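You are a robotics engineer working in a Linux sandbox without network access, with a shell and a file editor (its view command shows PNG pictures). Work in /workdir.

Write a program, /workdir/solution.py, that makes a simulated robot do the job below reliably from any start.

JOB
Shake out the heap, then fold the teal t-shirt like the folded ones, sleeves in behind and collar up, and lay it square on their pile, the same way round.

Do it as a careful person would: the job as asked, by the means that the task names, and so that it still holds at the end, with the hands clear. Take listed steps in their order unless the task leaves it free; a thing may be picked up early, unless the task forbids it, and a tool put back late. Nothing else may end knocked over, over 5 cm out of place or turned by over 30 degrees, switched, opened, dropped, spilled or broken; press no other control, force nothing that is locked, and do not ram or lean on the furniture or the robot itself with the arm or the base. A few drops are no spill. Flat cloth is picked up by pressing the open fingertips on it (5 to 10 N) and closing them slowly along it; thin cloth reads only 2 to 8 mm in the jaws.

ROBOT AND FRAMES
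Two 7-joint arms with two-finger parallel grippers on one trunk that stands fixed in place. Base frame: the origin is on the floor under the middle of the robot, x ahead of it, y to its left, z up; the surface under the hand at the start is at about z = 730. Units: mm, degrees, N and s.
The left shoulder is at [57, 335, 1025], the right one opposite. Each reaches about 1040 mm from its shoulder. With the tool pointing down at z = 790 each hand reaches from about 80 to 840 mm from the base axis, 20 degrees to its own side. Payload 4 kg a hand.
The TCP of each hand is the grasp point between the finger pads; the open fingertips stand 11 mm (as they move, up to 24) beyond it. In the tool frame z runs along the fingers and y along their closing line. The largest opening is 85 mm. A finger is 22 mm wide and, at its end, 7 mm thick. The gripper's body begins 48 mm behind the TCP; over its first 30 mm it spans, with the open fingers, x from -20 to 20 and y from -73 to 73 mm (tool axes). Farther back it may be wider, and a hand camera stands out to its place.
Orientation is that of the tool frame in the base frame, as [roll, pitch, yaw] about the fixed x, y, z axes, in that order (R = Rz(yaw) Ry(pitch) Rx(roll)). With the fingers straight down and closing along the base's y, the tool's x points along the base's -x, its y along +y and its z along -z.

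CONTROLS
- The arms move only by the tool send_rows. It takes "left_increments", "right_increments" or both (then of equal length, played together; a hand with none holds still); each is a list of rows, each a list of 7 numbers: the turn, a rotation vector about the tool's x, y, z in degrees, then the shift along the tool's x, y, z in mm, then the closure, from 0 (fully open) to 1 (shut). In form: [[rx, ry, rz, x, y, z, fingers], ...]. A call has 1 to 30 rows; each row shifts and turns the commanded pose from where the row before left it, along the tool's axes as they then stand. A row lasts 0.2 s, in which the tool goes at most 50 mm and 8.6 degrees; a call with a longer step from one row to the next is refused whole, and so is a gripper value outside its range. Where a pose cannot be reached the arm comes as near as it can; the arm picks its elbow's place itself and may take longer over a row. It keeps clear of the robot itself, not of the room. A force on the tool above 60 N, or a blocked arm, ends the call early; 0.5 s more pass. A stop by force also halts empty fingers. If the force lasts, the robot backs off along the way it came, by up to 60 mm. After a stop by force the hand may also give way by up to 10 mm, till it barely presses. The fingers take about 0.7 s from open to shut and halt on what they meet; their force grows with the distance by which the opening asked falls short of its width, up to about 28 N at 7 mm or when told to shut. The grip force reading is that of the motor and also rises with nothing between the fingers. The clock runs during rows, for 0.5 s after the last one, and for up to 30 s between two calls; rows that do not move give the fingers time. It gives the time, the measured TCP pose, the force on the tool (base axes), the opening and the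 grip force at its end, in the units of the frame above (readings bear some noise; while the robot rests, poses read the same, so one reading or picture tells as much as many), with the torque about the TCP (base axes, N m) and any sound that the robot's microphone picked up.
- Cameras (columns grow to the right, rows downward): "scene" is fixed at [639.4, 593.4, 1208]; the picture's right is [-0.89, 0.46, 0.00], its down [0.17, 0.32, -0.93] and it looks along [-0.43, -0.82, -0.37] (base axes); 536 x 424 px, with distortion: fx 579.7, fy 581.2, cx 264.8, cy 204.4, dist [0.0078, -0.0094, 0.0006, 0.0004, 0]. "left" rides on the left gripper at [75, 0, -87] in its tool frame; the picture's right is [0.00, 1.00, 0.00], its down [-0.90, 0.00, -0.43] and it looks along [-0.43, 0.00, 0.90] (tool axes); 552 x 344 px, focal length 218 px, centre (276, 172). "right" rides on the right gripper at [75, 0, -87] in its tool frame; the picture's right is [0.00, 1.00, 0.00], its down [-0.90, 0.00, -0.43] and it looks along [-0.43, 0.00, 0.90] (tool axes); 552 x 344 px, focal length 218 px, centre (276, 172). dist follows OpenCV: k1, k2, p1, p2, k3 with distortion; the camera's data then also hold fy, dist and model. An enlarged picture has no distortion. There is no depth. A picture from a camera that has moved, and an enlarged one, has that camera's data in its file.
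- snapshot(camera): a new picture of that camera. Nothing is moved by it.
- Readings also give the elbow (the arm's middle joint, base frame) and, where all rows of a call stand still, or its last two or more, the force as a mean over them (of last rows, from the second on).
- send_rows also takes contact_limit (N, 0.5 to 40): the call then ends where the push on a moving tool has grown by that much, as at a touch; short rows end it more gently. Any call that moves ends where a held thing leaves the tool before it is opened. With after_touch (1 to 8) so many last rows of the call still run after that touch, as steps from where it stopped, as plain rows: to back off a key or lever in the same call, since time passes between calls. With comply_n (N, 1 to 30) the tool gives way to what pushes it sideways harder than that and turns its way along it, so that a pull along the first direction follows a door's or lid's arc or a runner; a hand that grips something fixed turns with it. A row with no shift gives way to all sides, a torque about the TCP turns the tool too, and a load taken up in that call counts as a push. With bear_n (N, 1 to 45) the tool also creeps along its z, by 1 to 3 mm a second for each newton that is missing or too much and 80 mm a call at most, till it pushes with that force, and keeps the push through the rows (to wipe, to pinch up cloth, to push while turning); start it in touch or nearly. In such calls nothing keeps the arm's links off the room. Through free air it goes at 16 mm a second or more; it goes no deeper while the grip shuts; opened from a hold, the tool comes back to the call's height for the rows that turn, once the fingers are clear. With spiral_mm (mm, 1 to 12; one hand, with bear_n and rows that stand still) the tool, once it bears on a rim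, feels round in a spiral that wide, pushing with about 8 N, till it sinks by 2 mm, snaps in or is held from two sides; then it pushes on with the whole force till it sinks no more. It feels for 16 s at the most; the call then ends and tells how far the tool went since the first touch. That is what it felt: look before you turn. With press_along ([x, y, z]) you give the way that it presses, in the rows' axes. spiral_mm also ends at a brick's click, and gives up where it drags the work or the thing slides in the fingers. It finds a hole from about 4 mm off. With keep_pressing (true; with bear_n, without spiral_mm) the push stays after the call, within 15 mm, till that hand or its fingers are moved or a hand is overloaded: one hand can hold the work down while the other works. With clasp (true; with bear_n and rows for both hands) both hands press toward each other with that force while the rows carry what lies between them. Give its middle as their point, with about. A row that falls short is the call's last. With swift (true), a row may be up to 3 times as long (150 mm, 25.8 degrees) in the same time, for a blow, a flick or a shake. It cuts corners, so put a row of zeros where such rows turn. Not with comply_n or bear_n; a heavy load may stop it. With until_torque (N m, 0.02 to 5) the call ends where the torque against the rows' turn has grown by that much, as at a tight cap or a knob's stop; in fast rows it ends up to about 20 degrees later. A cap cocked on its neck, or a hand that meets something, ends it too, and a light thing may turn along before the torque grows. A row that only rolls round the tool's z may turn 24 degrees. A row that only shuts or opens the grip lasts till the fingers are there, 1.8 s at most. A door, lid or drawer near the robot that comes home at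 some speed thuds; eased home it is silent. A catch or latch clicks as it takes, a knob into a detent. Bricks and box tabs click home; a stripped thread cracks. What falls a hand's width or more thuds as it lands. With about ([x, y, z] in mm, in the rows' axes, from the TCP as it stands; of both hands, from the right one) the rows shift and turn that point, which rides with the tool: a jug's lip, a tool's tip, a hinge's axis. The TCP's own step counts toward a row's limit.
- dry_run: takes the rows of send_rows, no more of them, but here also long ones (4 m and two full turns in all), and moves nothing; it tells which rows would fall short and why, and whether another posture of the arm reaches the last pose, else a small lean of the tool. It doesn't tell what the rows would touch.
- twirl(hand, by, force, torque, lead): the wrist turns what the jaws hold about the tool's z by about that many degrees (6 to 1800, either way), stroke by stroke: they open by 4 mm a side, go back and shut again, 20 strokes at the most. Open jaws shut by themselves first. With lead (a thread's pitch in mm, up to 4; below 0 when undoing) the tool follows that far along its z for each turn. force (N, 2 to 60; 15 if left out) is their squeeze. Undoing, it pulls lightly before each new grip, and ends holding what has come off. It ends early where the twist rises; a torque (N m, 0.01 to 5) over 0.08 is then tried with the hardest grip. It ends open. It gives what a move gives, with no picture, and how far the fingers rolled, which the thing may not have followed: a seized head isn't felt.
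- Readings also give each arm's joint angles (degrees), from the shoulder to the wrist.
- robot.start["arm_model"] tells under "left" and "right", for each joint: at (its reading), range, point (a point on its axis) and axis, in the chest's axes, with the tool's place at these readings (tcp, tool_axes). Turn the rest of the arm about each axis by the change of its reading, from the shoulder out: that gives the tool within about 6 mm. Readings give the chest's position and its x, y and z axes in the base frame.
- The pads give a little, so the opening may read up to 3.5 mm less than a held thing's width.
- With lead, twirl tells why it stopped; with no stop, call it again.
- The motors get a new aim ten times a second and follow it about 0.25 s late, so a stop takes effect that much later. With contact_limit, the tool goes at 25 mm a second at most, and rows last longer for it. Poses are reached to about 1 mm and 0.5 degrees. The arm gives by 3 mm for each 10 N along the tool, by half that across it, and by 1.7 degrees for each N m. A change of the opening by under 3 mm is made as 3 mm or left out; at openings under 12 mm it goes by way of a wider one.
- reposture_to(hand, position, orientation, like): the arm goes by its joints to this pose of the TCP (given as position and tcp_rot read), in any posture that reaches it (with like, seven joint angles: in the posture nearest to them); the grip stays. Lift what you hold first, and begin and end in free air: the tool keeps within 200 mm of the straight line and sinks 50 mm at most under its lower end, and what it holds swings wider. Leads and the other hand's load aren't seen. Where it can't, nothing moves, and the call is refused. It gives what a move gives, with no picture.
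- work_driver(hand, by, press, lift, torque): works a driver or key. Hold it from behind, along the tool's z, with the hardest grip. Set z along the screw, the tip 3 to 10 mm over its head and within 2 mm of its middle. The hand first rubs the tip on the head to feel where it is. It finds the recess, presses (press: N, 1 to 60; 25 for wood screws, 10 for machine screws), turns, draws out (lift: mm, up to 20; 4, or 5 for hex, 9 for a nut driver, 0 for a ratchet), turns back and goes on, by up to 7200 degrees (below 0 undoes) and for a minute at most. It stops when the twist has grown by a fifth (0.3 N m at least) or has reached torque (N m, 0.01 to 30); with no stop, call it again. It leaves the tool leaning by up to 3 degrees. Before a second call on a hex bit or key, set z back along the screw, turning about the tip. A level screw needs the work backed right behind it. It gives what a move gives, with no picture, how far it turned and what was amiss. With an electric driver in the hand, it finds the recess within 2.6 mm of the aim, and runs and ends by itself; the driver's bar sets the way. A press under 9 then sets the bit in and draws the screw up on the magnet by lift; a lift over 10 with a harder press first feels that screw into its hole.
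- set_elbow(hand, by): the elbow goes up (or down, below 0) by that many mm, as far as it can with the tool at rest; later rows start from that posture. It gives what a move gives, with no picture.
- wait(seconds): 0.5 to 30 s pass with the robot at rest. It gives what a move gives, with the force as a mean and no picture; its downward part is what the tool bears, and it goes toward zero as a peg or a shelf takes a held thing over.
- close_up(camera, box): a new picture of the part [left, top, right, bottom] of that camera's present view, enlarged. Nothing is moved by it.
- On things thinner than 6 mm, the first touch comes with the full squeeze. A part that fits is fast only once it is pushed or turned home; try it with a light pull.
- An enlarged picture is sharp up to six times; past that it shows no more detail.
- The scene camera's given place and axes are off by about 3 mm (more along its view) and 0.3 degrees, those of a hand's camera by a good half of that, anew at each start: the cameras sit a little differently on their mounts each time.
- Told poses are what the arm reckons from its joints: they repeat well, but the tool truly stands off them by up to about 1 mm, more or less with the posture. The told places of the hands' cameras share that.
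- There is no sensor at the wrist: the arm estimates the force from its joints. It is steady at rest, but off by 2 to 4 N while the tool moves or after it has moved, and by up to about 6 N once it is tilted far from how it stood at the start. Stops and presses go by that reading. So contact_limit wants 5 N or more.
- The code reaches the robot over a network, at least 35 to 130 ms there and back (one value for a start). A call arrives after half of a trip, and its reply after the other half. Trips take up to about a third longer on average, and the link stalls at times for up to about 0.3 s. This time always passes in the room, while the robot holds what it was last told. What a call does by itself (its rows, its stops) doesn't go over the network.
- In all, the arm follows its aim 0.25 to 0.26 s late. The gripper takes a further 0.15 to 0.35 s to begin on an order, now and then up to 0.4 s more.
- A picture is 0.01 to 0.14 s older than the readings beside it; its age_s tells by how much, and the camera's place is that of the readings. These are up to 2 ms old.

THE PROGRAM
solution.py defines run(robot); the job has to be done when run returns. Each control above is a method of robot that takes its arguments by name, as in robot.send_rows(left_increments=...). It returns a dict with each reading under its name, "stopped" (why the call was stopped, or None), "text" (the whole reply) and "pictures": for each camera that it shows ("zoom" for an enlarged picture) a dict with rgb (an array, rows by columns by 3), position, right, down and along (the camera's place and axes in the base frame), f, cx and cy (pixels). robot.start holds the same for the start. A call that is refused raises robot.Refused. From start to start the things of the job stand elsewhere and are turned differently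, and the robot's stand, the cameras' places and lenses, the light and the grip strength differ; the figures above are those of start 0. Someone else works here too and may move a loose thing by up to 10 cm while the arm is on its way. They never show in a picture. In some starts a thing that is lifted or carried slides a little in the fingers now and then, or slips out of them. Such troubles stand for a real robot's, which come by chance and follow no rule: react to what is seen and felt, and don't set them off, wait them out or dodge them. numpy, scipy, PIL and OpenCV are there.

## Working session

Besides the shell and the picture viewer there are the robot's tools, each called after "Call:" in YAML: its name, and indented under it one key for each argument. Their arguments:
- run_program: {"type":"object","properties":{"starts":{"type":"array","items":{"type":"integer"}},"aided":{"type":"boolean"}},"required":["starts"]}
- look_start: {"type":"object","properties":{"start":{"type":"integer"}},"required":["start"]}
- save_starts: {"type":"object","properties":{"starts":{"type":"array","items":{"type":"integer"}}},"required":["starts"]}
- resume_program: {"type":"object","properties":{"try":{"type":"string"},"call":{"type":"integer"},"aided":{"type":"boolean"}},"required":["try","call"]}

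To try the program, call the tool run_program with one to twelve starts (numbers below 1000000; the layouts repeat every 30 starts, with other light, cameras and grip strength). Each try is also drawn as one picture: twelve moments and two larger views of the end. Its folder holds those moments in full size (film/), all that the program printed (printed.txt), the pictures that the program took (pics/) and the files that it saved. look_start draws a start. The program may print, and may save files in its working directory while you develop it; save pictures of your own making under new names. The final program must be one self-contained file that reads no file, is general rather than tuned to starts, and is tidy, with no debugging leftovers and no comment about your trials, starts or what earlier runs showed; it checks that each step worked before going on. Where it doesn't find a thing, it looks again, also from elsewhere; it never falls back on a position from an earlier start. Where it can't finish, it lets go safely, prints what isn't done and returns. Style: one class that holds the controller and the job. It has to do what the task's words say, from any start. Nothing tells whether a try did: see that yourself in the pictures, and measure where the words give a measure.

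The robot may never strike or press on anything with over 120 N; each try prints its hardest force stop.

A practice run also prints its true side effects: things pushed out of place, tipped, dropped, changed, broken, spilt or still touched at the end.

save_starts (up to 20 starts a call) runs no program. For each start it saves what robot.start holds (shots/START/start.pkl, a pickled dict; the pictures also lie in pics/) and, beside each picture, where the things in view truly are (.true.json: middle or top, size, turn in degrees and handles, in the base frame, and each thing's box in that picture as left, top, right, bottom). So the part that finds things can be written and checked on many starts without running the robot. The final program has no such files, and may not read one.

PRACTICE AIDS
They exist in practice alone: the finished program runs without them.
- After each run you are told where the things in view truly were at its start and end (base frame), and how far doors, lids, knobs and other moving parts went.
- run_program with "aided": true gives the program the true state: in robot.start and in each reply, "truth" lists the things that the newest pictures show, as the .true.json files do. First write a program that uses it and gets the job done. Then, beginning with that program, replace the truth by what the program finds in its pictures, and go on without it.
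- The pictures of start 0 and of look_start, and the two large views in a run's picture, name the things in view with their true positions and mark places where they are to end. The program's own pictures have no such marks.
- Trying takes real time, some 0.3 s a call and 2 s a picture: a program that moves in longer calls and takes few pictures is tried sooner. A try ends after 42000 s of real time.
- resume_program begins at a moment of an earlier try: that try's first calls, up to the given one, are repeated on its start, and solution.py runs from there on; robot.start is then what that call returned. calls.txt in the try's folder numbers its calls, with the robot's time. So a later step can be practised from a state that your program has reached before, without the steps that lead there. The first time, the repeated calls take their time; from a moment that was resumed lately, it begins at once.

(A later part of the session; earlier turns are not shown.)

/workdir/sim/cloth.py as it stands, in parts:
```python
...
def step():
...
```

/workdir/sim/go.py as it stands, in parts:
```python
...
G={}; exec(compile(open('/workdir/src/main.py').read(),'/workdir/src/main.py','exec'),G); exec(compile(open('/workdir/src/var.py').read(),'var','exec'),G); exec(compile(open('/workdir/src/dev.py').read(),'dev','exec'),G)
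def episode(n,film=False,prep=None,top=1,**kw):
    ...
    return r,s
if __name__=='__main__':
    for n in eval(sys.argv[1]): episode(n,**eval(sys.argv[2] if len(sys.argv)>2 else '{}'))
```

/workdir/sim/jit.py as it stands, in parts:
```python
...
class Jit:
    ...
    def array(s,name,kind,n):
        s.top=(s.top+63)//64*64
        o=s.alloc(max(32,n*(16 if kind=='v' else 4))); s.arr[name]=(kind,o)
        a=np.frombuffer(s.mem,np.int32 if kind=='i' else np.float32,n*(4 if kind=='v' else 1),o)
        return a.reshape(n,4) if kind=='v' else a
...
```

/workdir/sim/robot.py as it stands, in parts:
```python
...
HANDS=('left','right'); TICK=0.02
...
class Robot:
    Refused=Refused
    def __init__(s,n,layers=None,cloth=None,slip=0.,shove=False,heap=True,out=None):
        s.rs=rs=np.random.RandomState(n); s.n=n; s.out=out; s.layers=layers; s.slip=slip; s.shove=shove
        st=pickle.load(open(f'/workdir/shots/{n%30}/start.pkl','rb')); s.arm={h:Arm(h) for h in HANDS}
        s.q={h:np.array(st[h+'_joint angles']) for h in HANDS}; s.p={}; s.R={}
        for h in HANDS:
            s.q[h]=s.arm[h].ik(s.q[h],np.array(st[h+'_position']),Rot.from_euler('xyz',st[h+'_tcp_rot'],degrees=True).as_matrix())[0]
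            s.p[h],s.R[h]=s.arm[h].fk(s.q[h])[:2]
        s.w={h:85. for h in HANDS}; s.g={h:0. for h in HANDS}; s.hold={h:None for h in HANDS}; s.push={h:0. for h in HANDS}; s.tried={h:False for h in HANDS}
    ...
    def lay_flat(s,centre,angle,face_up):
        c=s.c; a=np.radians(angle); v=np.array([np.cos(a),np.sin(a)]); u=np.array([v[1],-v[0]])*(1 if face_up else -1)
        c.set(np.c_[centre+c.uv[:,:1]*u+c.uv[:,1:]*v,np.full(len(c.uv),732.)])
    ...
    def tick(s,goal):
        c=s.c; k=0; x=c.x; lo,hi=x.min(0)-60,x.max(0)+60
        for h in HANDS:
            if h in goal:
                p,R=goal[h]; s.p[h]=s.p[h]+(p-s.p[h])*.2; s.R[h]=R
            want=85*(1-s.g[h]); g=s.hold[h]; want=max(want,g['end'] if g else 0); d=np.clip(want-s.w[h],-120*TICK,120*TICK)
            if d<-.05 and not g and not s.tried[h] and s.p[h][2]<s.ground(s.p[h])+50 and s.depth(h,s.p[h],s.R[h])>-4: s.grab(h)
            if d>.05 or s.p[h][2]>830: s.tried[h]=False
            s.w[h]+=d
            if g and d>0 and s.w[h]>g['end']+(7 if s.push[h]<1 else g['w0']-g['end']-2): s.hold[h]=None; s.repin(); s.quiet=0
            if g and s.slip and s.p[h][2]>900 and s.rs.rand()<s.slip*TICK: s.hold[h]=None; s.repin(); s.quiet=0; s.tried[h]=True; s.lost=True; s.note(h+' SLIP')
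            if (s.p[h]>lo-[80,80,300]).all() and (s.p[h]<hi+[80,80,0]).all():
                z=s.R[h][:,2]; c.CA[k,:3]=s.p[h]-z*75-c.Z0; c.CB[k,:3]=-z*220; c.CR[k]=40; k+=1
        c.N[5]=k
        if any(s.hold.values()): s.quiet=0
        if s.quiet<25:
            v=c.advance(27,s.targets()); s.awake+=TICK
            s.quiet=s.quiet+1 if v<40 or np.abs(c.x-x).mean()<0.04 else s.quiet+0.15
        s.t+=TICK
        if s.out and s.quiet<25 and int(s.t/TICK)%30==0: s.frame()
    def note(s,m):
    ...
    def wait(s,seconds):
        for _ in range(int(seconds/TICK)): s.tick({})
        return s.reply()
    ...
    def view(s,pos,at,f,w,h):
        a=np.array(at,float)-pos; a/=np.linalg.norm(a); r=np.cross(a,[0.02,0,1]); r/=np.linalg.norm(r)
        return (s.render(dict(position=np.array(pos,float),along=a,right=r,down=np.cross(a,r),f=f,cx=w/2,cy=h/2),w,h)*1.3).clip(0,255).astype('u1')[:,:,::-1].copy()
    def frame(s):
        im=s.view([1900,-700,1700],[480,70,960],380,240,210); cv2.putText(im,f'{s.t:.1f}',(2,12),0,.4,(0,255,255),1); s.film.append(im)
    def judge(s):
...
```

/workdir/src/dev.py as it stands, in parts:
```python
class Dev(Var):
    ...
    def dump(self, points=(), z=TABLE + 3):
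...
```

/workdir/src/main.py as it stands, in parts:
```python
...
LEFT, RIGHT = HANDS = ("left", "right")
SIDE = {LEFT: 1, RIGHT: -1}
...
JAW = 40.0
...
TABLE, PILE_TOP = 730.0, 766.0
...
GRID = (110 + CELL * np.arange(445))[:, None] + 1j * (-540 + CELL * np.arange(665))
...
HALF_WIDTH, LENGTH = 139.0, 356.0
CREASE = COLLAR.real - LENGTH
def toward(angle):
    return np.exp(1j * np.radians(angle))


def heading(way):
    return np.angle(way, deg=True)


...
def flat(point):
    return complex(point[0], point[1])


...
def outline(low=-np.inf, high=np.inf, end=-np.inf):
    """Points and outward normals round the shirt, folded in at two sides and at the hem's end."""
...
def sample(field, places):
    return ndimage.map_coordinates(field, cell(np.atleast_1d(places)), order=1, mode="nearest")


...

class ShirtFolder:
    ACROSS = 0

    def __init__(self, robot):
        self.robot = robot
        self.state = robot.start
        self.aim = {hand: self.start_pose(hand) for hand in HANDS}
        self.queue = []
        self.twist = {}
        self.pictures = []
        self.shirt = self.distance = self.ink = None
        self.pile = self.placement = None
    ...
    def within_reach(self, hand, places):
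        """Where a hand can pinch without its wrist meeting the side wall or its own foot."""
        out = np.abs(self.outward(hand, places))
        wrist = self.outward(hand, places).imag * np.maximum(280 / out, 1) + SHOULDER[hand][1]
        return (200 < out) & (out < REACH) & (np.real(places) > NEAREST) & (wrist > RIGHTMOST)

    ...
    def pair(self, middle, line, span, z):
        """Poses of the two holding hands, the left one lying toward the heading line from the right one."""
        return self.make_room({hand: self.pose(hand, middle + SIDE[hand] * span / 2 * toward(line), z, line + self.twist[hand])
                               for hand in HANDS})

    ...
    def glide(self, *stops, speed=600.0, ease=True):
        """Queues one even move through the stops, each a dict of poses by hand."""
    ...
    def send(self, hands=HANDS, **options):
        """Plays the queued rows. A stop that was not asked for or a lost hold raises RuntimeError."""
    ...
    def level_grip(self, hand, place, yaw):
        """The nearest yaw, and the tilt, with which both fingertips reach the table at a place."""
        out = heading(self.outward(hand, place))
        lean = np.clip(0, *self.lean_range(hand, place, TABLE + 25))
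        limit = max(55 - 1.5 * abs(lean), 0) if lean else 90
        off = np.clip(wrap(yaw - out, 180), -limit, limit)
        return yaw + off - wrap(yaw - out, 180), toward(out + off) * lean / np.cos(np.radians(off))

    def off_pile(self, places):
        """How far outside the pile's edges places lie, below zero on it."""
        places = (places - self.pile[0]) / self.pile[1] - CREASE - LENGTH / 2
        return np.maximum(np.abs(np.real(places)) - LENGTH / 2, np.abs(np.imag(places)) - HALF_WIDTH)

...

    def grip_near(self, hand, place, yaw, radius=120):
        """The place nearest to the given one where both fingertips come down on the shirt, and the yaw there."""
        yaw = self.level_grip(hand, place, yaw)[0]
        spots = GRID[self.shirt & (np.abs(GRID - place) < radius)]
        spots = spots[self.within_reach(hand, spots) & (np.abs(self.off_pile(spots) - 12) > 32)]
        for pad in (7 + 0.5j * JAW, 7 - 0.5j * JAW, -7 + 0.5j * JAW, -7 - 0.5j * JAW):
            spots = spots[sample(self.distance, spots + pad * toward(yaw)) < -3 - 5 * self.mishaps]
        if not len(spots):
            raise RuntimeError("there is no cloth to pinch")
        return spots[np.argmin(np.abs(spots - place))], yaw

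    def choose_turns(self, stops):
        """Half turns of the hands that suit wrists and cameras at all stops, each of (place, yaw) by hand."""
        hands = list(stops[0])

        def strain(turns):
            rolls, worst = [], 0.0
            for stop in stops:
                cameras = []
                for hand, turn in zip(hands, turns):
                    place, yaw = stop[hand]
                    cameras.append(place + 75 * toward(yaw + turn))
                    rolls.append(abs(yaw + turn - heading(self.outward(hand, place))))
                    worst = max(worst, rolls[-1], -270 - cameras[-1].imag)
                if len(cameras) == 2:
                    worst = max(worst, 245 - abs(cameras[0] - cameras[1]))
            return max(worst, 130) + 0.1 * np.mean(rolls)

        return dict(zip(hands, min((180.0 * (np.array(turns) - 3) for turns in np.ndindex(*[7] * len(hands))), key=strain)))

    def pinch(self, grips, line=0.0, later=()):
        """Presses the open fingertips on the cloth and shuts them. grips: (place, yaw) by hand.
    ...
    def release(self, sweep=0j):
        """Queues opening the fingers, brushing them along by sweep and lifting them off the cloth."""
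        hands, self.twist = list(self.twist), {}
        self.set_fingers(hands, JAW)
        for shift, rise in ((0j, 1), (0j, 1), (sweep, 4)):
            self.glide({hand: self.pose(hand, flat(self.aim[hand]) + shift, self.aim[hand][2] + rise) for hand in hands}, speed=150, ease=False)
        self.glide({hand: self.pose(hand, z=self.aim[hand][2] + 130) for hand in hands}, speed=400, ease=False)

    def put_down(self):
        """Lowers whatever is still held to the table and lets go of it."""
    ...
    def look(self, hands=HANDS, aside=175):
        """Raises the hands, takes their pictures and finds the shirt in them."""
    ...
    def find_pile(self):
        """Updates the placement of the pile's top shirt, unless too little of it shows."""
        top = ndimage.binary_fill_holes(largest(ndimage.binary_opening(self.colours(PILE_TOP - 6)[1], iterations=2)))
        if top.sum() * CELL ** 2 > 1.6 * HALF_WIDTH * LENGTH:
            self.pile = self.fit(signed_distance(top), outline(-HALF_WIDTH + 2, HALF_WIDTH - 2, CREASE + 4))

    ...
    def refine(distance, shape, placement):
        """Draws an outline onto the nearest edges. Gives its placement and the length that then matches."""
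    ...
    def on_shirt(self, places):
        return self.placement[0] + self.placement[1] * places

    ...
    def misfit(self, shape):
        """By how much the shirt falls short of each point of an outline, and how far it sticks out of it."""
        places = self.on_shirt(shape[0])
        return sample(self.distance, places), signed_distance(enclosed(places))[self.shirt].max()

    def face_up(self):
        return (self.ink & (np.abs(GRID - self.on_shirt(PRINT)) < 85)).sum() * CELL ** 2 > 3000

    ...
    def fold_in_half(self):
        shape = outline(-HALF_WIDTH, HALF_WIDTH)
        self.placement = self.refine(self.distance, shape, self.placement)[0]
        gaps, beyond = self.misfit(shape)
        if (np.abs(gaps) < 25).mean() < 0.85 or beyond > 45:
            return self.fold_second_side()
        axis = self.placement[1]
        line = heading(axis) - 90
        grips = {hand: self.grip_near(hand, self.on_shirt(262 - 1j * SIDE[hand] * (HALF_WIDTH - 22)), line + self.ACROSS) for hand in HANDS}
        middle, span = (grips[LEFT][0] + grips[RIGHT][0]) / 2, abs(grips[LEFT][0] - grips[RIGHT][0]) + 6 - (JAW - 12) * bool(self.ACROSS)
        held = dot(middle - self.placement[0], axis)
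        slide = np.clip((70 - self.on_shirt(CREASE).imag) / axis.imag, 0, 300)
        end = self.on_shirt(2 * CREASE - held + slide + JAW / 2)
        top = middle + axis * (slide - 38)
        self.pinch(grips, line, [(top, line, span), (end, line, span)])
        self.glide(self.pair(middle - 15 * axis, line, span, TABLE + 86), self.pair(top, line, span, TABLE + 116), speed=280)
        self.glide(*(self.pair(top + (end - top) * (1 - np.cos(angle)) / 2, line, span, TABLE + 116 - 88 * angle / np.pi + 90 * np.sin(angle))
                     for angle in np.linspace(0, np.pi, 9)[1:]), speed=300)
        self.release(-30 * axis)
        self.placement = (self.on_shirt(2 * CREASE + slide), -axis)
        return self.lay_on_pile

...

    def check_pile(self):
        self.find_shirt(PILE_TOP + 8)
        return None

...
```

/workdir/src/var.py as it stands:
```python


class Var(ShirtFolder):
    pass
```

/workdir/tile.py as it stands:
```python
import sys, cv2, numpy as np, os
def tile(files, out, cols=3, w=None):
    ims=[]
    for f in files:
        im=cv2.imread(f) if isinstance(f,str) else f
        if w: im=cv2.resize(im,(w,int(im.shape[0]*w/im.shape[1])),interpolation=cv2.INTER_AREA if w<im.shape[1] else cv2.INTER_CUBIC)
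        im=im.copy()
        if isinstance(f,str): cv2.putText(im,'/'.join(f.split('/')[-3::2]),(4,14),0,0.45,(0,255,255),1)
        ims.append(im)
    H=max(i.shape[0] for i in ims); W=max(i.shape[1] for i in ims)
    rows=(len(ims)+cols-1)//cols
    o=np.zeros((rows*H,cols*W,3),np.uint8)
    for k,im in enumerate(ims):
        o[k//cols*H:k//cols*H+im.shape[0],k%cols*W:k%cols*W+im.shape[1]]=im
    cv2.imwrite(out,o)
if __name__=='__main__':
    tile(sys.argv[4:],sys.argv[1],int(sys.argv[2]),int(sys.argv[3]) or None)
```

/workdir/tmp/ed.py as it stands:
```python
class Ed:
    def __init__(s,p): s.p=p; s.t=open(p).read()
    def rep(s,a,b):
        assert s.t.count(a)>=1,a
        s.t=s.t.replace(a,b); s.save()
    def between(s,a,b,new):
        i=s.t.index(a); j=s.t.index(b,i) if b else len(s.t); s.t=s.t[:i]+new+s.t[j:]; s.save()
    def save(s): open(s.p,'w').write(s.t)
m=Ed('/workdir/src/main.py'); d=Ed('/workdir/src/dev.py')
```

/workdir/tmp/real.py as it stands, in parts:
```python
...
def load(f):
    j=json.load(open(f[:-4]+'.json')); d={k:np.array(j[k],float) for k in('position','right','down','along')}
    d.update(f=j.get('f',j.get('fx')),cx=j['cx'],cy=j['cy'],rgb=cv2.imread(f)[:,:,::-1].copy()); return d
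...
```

View /workdir/tmp/a.png

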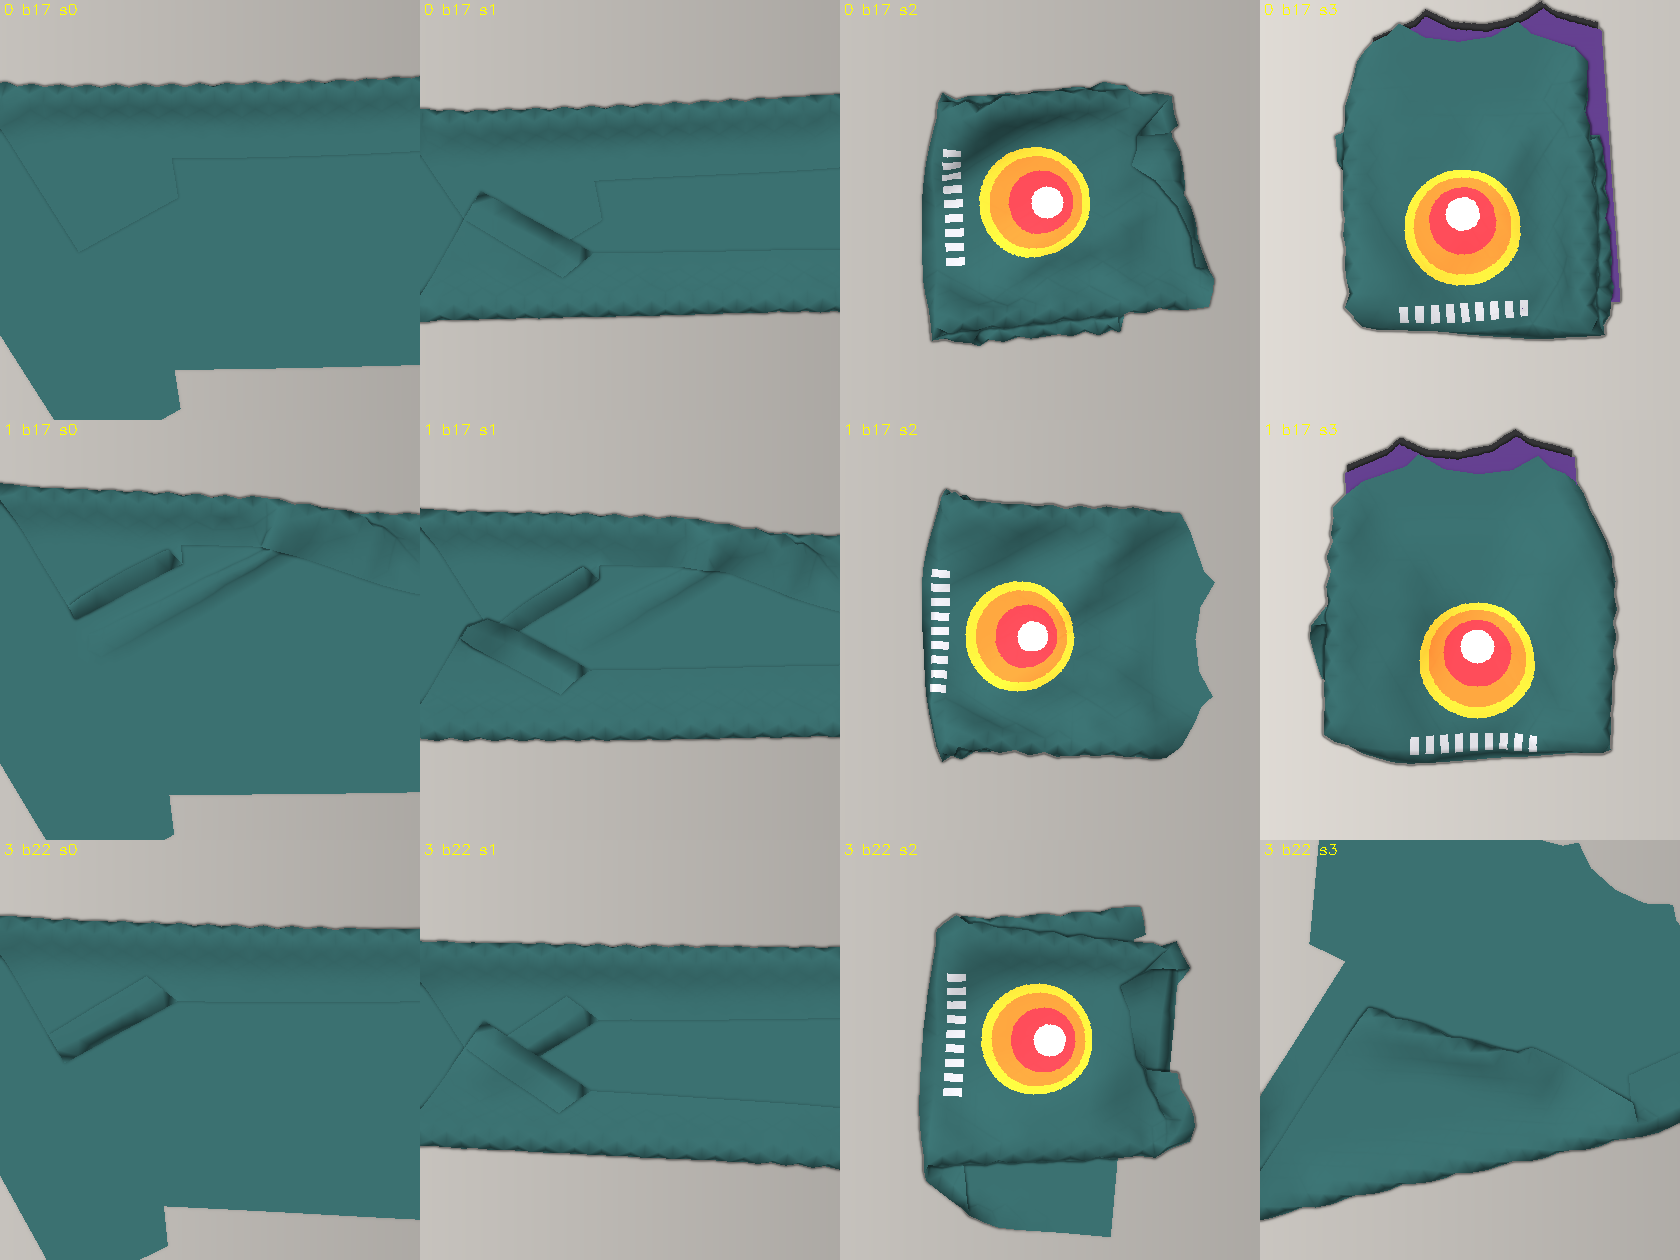

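```bash
cd /workdir; python3 - <<'E'
exec(open('/workdir/tmp/ed.py').read())
m.rep("class ShirtFolder:\n    ACROSS = 0\n\n","class ShirtFolder:\n    LIFT, RIM, SWEEP, LOW = 230, -10, 60, 22\n\n")
m.between("    def grip_near(self","    def choose_turns",'''    def grip_near(self, hand, place, yaw, radius=120, rim=3):
        """The place nearest to the given one where both fingertips come down rim inside the shirt's edge, and the yaw there."""
        yaw = self.level_grip(hand, place, yaw)[0]
        spots = GRID[self.shirt & (np.abs(GRID - place) < radius)]
        spots = spots[self.within_reach(hand, spots) & (np.abs(self.off_pile(spots) - 12) > 32)]
        for pad in (7 + 0.5j * JAW, 7 - 0.5j * JAW, -7 + 0.5j * JAW, -7 - 0.5j * JAW):
            spots = spots[sample(self.distance, spots + pad * toward(yaw)) < -(max(rim, 5 * self.mishaps) if self.mishaps else rim)]
        if not len(spots):
            raise RuntimeError("there is no cloth to pinch")
        return spots[np.argmin(np.abs(spots - place))], yaw

''')
m.between("        grips = {hand: self.grip_near(hand, self.on_shirt(262","    def check_pile",'''        grips = {hand: self.grip_near(hand, self.on_shirt(262 - 1j * SIDE[hand] * (HALF_WIDTH - 28)), line, rim=self.RIM) for hand in HANDS}
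        middle, span = (grips[LEFT][0] + grips[RIGHT][0]) / 2, abs(grips[LEFT][0] - grips[RIGHT][0]) + 4
        held = (middle - self.placement[0]) / axis
        slide = np.clip((70 - self.on_shirt(CREASE).imag) / axis.imag, 0, 300)
        end = self.on_shirt(2 * CREASE - held.conjugate() + slide + JAW / 2)
        top = middle + axis * (slide - 38)
        self.pinch(grips, line, [(top, line, span), (end, line, span)])
        self.glide(self.pair(middle - 15 * axis, line, span, TABLE + 86), self.pair(top, line, span, TABLE + 116), speed=280)
        self.glide(*(self.pair(top + (end - top) * (1 - np.cos(angle)) / 2, line, span, TABLE + 116 - (116 - self.LOW) * angle / np.pi + 90 * np.sin(angle))
                     for angle in np.linspace(0, np.pi, 9)[1:]), speed=300)
        self.release(-self.SWEEP * axis)
        self.placement = (self.on_shirt(2 * CREASE + slide), -axis)
        return self.lay_on_pile

    def lay_on_pile(self):
        shape = outline(-HALF_WIDTH, HALF_WIDTH, CREASE)
        self.placement = self.refine(self.distance, shape, self.placement)[0]
        gaps, beyond = self.misfit(shape)
        if (np.abs(gaps) < 30).mean() < 0.7 or beyond > 90 or not self.face_up():
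            return self.fold_in_half()
        axis = self.placement[1]
        line = heading(axis) + 90
        grips = {hand: self.grip_near(hand, self.on_shirt(CREASE - 20 + 1j * SIDE[hand] * (HALF_WIDTH - 28)), line, rim=self.RIM) for hand in HANDS}
        middle, span = (grips[LEFT][0] + grips[RIGHT][0]) / 2, abs(grips[LEFT][0] - grips[RIGHT][0]) + 4
        origin, way = self.pile
        final, lift = heading(way) + 90, self.LIFT
        held = CREASE + JAW / 2 - self.RIM * 0.5 + 12 + 1j * ((middle - self.placement[0]) / axis).imag
        places = np.r_[middle, middle - 60 * axis, origin + way * (held + np.array([340 - 120j, 260 - 10j, 130, 0]))]
        keys = np.c_[places.real, places.imag, [line, line, final - 35, final - 5, final, final],
                     [TABLE + 10, TABLE + 0.6 * lift, *(PILE_TOP + np.array([lift, lift, min(lift, 60 + 0.35 * lift), 22]))]]
        walked = np.r_[0, np.cumsum(np.hypot(np.abs(np.diff(places)), np.diff(keys[:, 3])))]
        path = PchipInterpolator(walked, keys)(np.linspace(0, walked[-1], 25))
        self.pinch(grips, line, [(flat(key), key[2], span) for key in path[::6]])
        self.glide(*(self.pair(flat(key), key[2], span, key[3]) for key in path), speed=220)
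        self.release()
        self.placement = self.pile
        return self.check_pile

''')
E
cat > sim/three.py <<'E'
from go import *
sys.path.insert(0,'/workdir'); from tile import tile
def shot(r,c,txt,f=520,size=380):
    sc=r.scene; r.scene=lambda skip=None:(r.c.x,r.c.T,np.zeros((1,3)))
    im=r.view([c[0]-1,c[1],1500],[c[0],c[1],740],f,size,size); r.scene=sc
    cv2.putText(im,txt,(3,14),0,.45,(0,255,255),1); return im
BASE={k:v for k,v in vars(G['ShirtFolder']).items() if k.isupper()}
def run(n,bend,first,last,par={},ims=None,show=(2,3),cloth={}):
    "steps first..last-1; states are cached after each step"
    for k,v in {**BASE,**par}.items(): setattr(G['ShirtFolder'],k,v)
    def prep(r,s):
        r.lay_flat(np.array([565,-45])+r.rs.uniform(-15,15,2),88+r.rs.uniform(-4,4),n%2==0); step=s.fold_first_side
        name=lambda k:f'/workdir/sim/heaps/s{n}_{bend}_{k}.pkl'
        if first:
            x,s.placement=pickle.load(open(name(first-1),'rb')); r.c.set(x); step=[0,s.fold_second_side,s.fold_in_half,s.lay_on_pile][first]
        for k in range(first,last):
            s.look(); s.find_pile()
            try: step=step()
            except RuntimeError as e: print('  X',e); s.put_down()
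            s.send(); r.wait(1); pickle.dump((r.c.x,s.placement),open(name(k),'wb'))
            if k in show: ims.append(shot(r,r.c.x.mean(0) if k<3 else r.pile,f'{n} b{bend} s{k} {list(par.values())}',520 if k>1 else 370))
            if step is None: break
    return episode(n,film=True,prep=prep,heap=False,cloth=dict(bend=bend,**cloth))
if __name__=='__main__':
    ims=[]
    for a in eval(sys.argv[1]): run(*a,ims=ims,show=eval(os.environ.get('SHOW','(2,3)')))
    tile(ims,sys.argv[2] if len(sys.argv)>2 else '/workdir/tmp/a.png',int(os.environ.get('COLS',5)))
E
cd sim; export SHOW="(1,2,3)"; (python3 three.py "[(0,17,0,3,{})]+[(0,17,3,4,dict(LIFT=h)) for h in (110,230,330)]" /workdir/tmp/b.png  & python3 three.py "[(2,13,0,3,{})]+[(2,13,3,4,dict(LIFT=h)) for h in (110,230,330)]" /workdir/tmp/c.png; wait) 2>&1 | grep -v took; cd ..; python3 tile.py tmp/a.png 1 0 tmp/b.png tmp/c.png
```

```text
2 {'ok': False, 'edges': [139.0, 101.0, -578.0, -537.0], 'neck': [128.0, -691.0], 'up': 0.58, 'top': 0.79, 'wob': 0, 'zmax': 810, 't': 104, 'awake': 16, 'calls': 23} 9s []
0 {'ok': False, 'edges': [112.0, 72.0, -542.0, -490.0], 'neck': [86.0, -636.0], 'up': 0.54, 'top': 0.79, 'wob': 0, 'zmax': 802, 't': 104, 'awake': 16, 'calls': 23} 9s ['SELF left wrist right cam 9 at [ 699. -242.  776.] [ 500. -2']
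2 {'ok': False, 'edges': [3.0, 31.0, -15.0, 35.0], 'neck': [162.0, -4.0], 'up': 0.94, 'top': 0.99, 'wob': 34, 'zmax': 827, 't': 35, 'awake': 7, 'calls': 7} 5s []
0 {'ok': False, 'edges': [-2.0, -11.0, -76.0, 24.0], 'neck': [136.0, 13.0], 'up': 0.7, 'top': 0.9, 'wob': 98, 'zmax': 816, 't': 35, 'awake': 9, 'calls': 7} 7s []
2 {'ok': False, 'edges': [-0.0, 21.0, -30.0, 52.0], 'neck': [159.0, -24.0], 'up': 0.93, 'top': 1.0, 'wob': 50, 'zmax': 827, 't': 36, 'awake': 8, 'calls': 8} 6s []
0 {'ok': False, 'edges': [-1.0, 17.0, -38.0, 34.0], 'neck': [158.0, 16.0], 'up': 0.93, 'top': 0.96, 'wob': 40, 'zmax': 827, 't': 36, 'awake': 10, 'calls': 8} 8s []
2 {'ok': False, 'edges': [15.0, -7.0, -44.0, 42.0], 'neck': [102.0, -22.0], 'up': 0.68, 'top': 0.71, 'wob': 92, 'zmax': 847, 't': 37, 'awake': 8, 'calls': 8} 7s []
0 {'ok': False, 'edges': [-1.0, 6.0, -78.0, 37.0], 'neck': [137.0, 15.0], 'up': 0.88, 'top': 0.95, 'wob': 82, 'zmax': 841, 't': 37, 'awake': 10, 'calls': 8} 8s []
```

View /workdir/tmp/a.png

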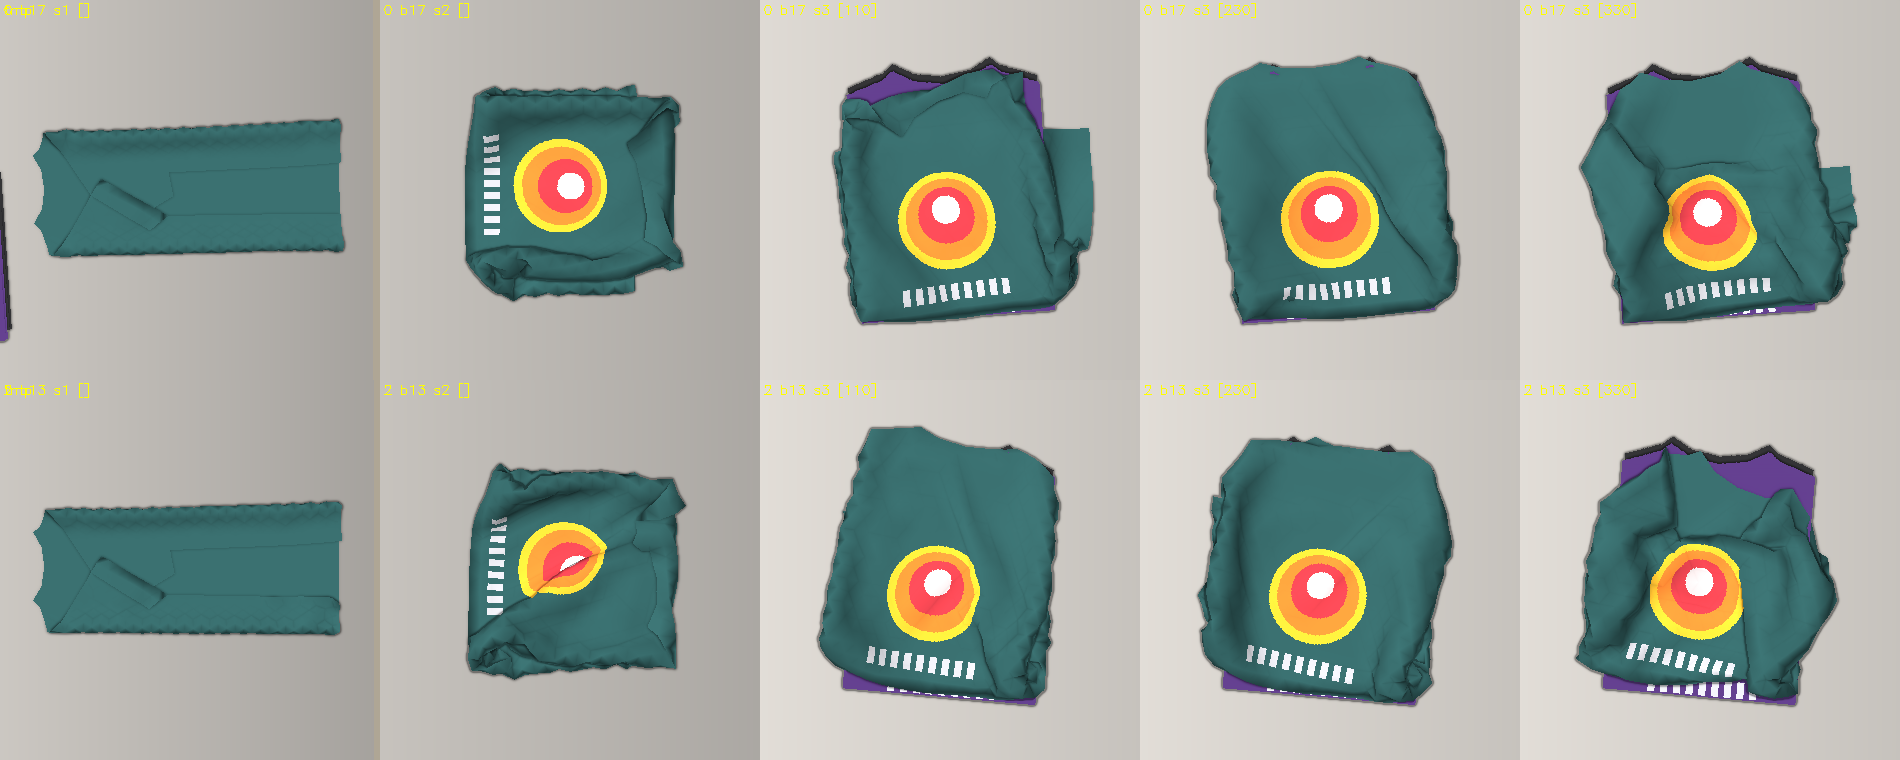

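```bash
cd /workdir/sim; cat > film3.py <<'E'
from three import *
def frame(s):
    if not any(s.hold.values()) and s.t-getattr(s,'last',-9)>1.6: return
    if any(s.hold.values()): s.last=s.t
    c=AT; im=s.view([c[0]+EYE[0],c[1]+EYE[1],730+EYE[2]],[*c,800],420,380,260); cv2.putText(im,f'{s.t:.1f}',(2,12),0,.4,(0,255,255),1); s.film.append(im)
Robot.frame=frame
import robot; 
a=eval(sys.argv[1]); AT=eval(sys.argv[2]); EYE=eval(sys.argv[3]); Robot.every=int(sys.argv[4])
ims=[]; r,s=run(*a,ims=ims); r.film+= [cv2.resize(i,(260,260)) for i in ims]; tile(r.film[-20:],'/workdir/tmp/a.png',5)
E
sed -i 's/int(s.t\/TICK)%30==0/int(s.t\/TICK+.5)%s.every==0/; s/^    Refused=Refused/    Refused=Refused; every=30/' robot.py; python3 film3.py "(0,17,2,3,{})" "(570,0)" "(620,-150,330)" 19
```

```text
      (left took uv [(-160, 240), (-120, 240), (-120, 280), (-80, 240)] )
      (right took uv [(80, 240), (80, 280), (120, 240), (120, 280)] )
0 {'ok': False, 'edges': [110.0, 71.0, -521.0, -482.0], 'neck': [82.0, -643.0], 'up': 0.65, 'top': 0.86, 'wob': 0, 'zmax': 809, 't': 35, 'awake': 6, 'calls': 7} 5s []
```

View /workdir/tmp/a.png

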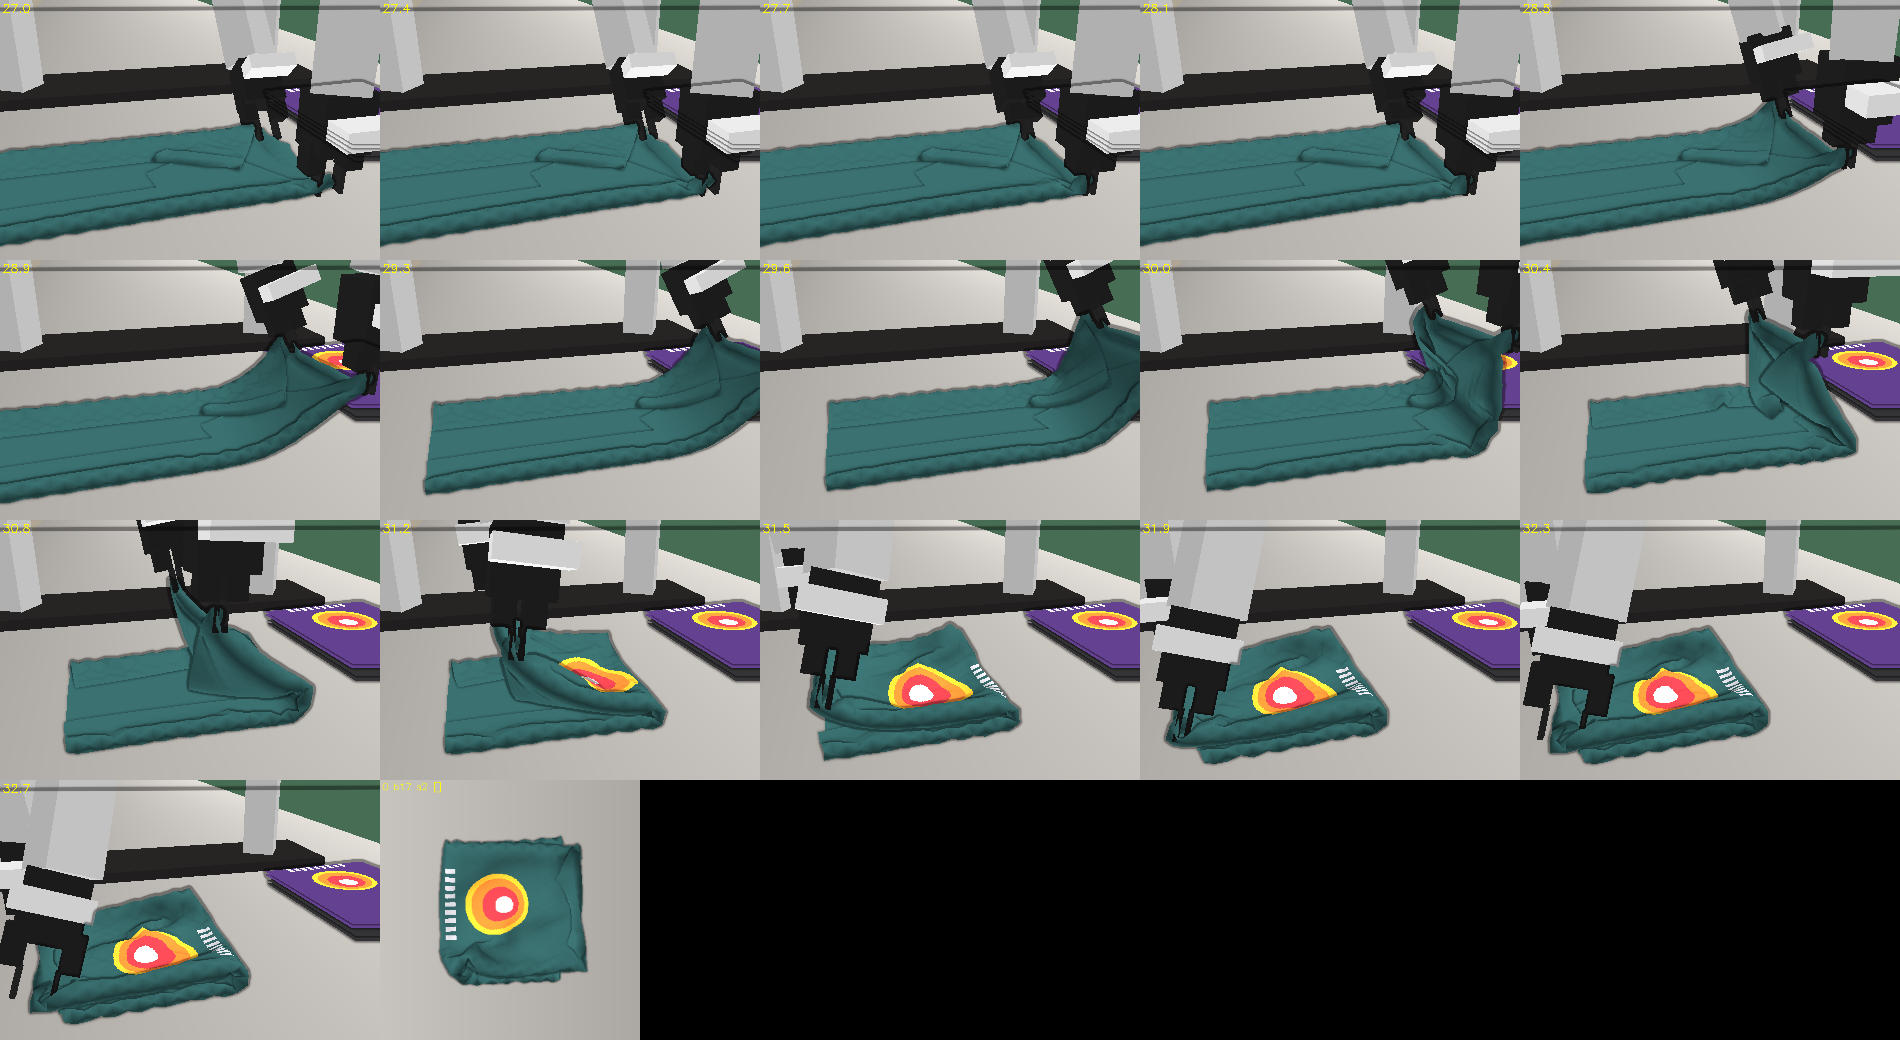

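```bash
cd /workdir; python3 - <<'E'
exec(open('/workdir/tmp/ed.py').read())
m.rep("LIFT, RIM, SWEEP, LOW = 230, -10, 60, 22","LIFT, RIM, SWEEP, LOW, APEX, INSET, PULL, PACE = 200, -10, 60, 22, 300, 28, 4, 300")
m.between("        grips = {hand: self.grip_near(hand, self.on_shirt(262","        self.release(-self.SWEEP",'''        grips = {hand: self.grip_near(hand, self.on_shirt(262 - 1j * SIDE[hand] * (HALF_WIDTH - self.INSET)), line, rim=self.RIM) for hand in HANDS}
        middle, span = (grips[LEFT][0] + grips[RIGHT][0]) / 2, abs(grips[LEFT][0] - grips[RIGHT][0]) + self.PULL
        held = (middle - self.placement[0]) / axis
        slide = np.clip((70 - self.on_shirt(CREASE).imag) / axis.imag, 0, 300)
        reach, apex = held.real - JAW / 2 - CREASE, self.APEX
        crease = self.on_shirt(CREASE + slide + 1j * held.imag)
        path = [(middle, 10), (middle + (slide - 60) / 2 * axis, apex / 2), (crease + (reach + 30 - 0.8 * apex) * axis, apex - 15), (crease, apex),
                (crease - (reach + 10 - 0.8 * apex) * axis, apex - 15), (crease - (reach - 0.33 * apex) * axis, apex / 2),
                (crease - (reach - 15) * axis, 60), (crease - (reach + 5) * axis, self.LOW)]
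        self.pinch(grips, line, [(place, line, span) for place, _ in path[::2]])
        self.glide(*(self.pair(place, line, span, TABLE + rise) for place, rise in path[1:]), speed=self.PACE)
''')
E
cd sim; export SHOW="(2,)"; (python3 three.py "[(0,17,2,3,dict(APEX=h,INSET=i)) for i in (28,15) for h in (150,200,250,300,330)]" /workdir/tmp/b.png  & python3 three.py "[(2,13,2,3,dict(APEX=h,INSET=i)) for i in (28,15) for h in (150,200,250,300,330)]" /workdir/tmp/c.png; wait) 2>&1 | grep -v took | cut -c1-20,150-; cd ..; python3 tile.py tmp/a.png 1 0 tmp/b.png tmp/c.png
```

```text
2 {'ok': False, 'edg, 'calls': 7} 4s []
0 {'ok': False, 'edg'calls': 7} 5s []
2 {'ok': False, 'edg, 'calls': 7} 4s []
0 {'ok': False, 'edg'calls': 7} 4s []
2 {'ok': False, 'edg, 'calls': 7} 4s []
0 {'ok': False, 'edg'calls': 7} 4s []
2 {'ok': False, 'edg 'calls': 7} 4s []
0 {'ok': False, 'edgalls': 7} 4s []
2 {'ok': False, 'edg 'calls': 7} 4s []
0 {'ok': False, 'edgalls': 7} 5s []
2 {'ok': False, 'edg, 'calls': 7} 4s []
0 {'ok': False, 'edgcalls': 7} 5s []
2 {'ok': False, 'edg, 'calls': 7} 4s []
0 {'ok': False, 'edgcalls': 7} 5s []
2 {'ok': False, 'edg 'calls': 7} 4s []
0 {'ok': False, 'edg'calls': 7} 4s []
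2 {'ok': False, 'edg 'calls': 7} 4s []
0 {'ok': False, 'edg'calls': 7} 5s []
2 {'ok': False, 'edg, 'calls': 7} 4s []
0 {'ok': False, 'edgcalls': 7} 5s []
```

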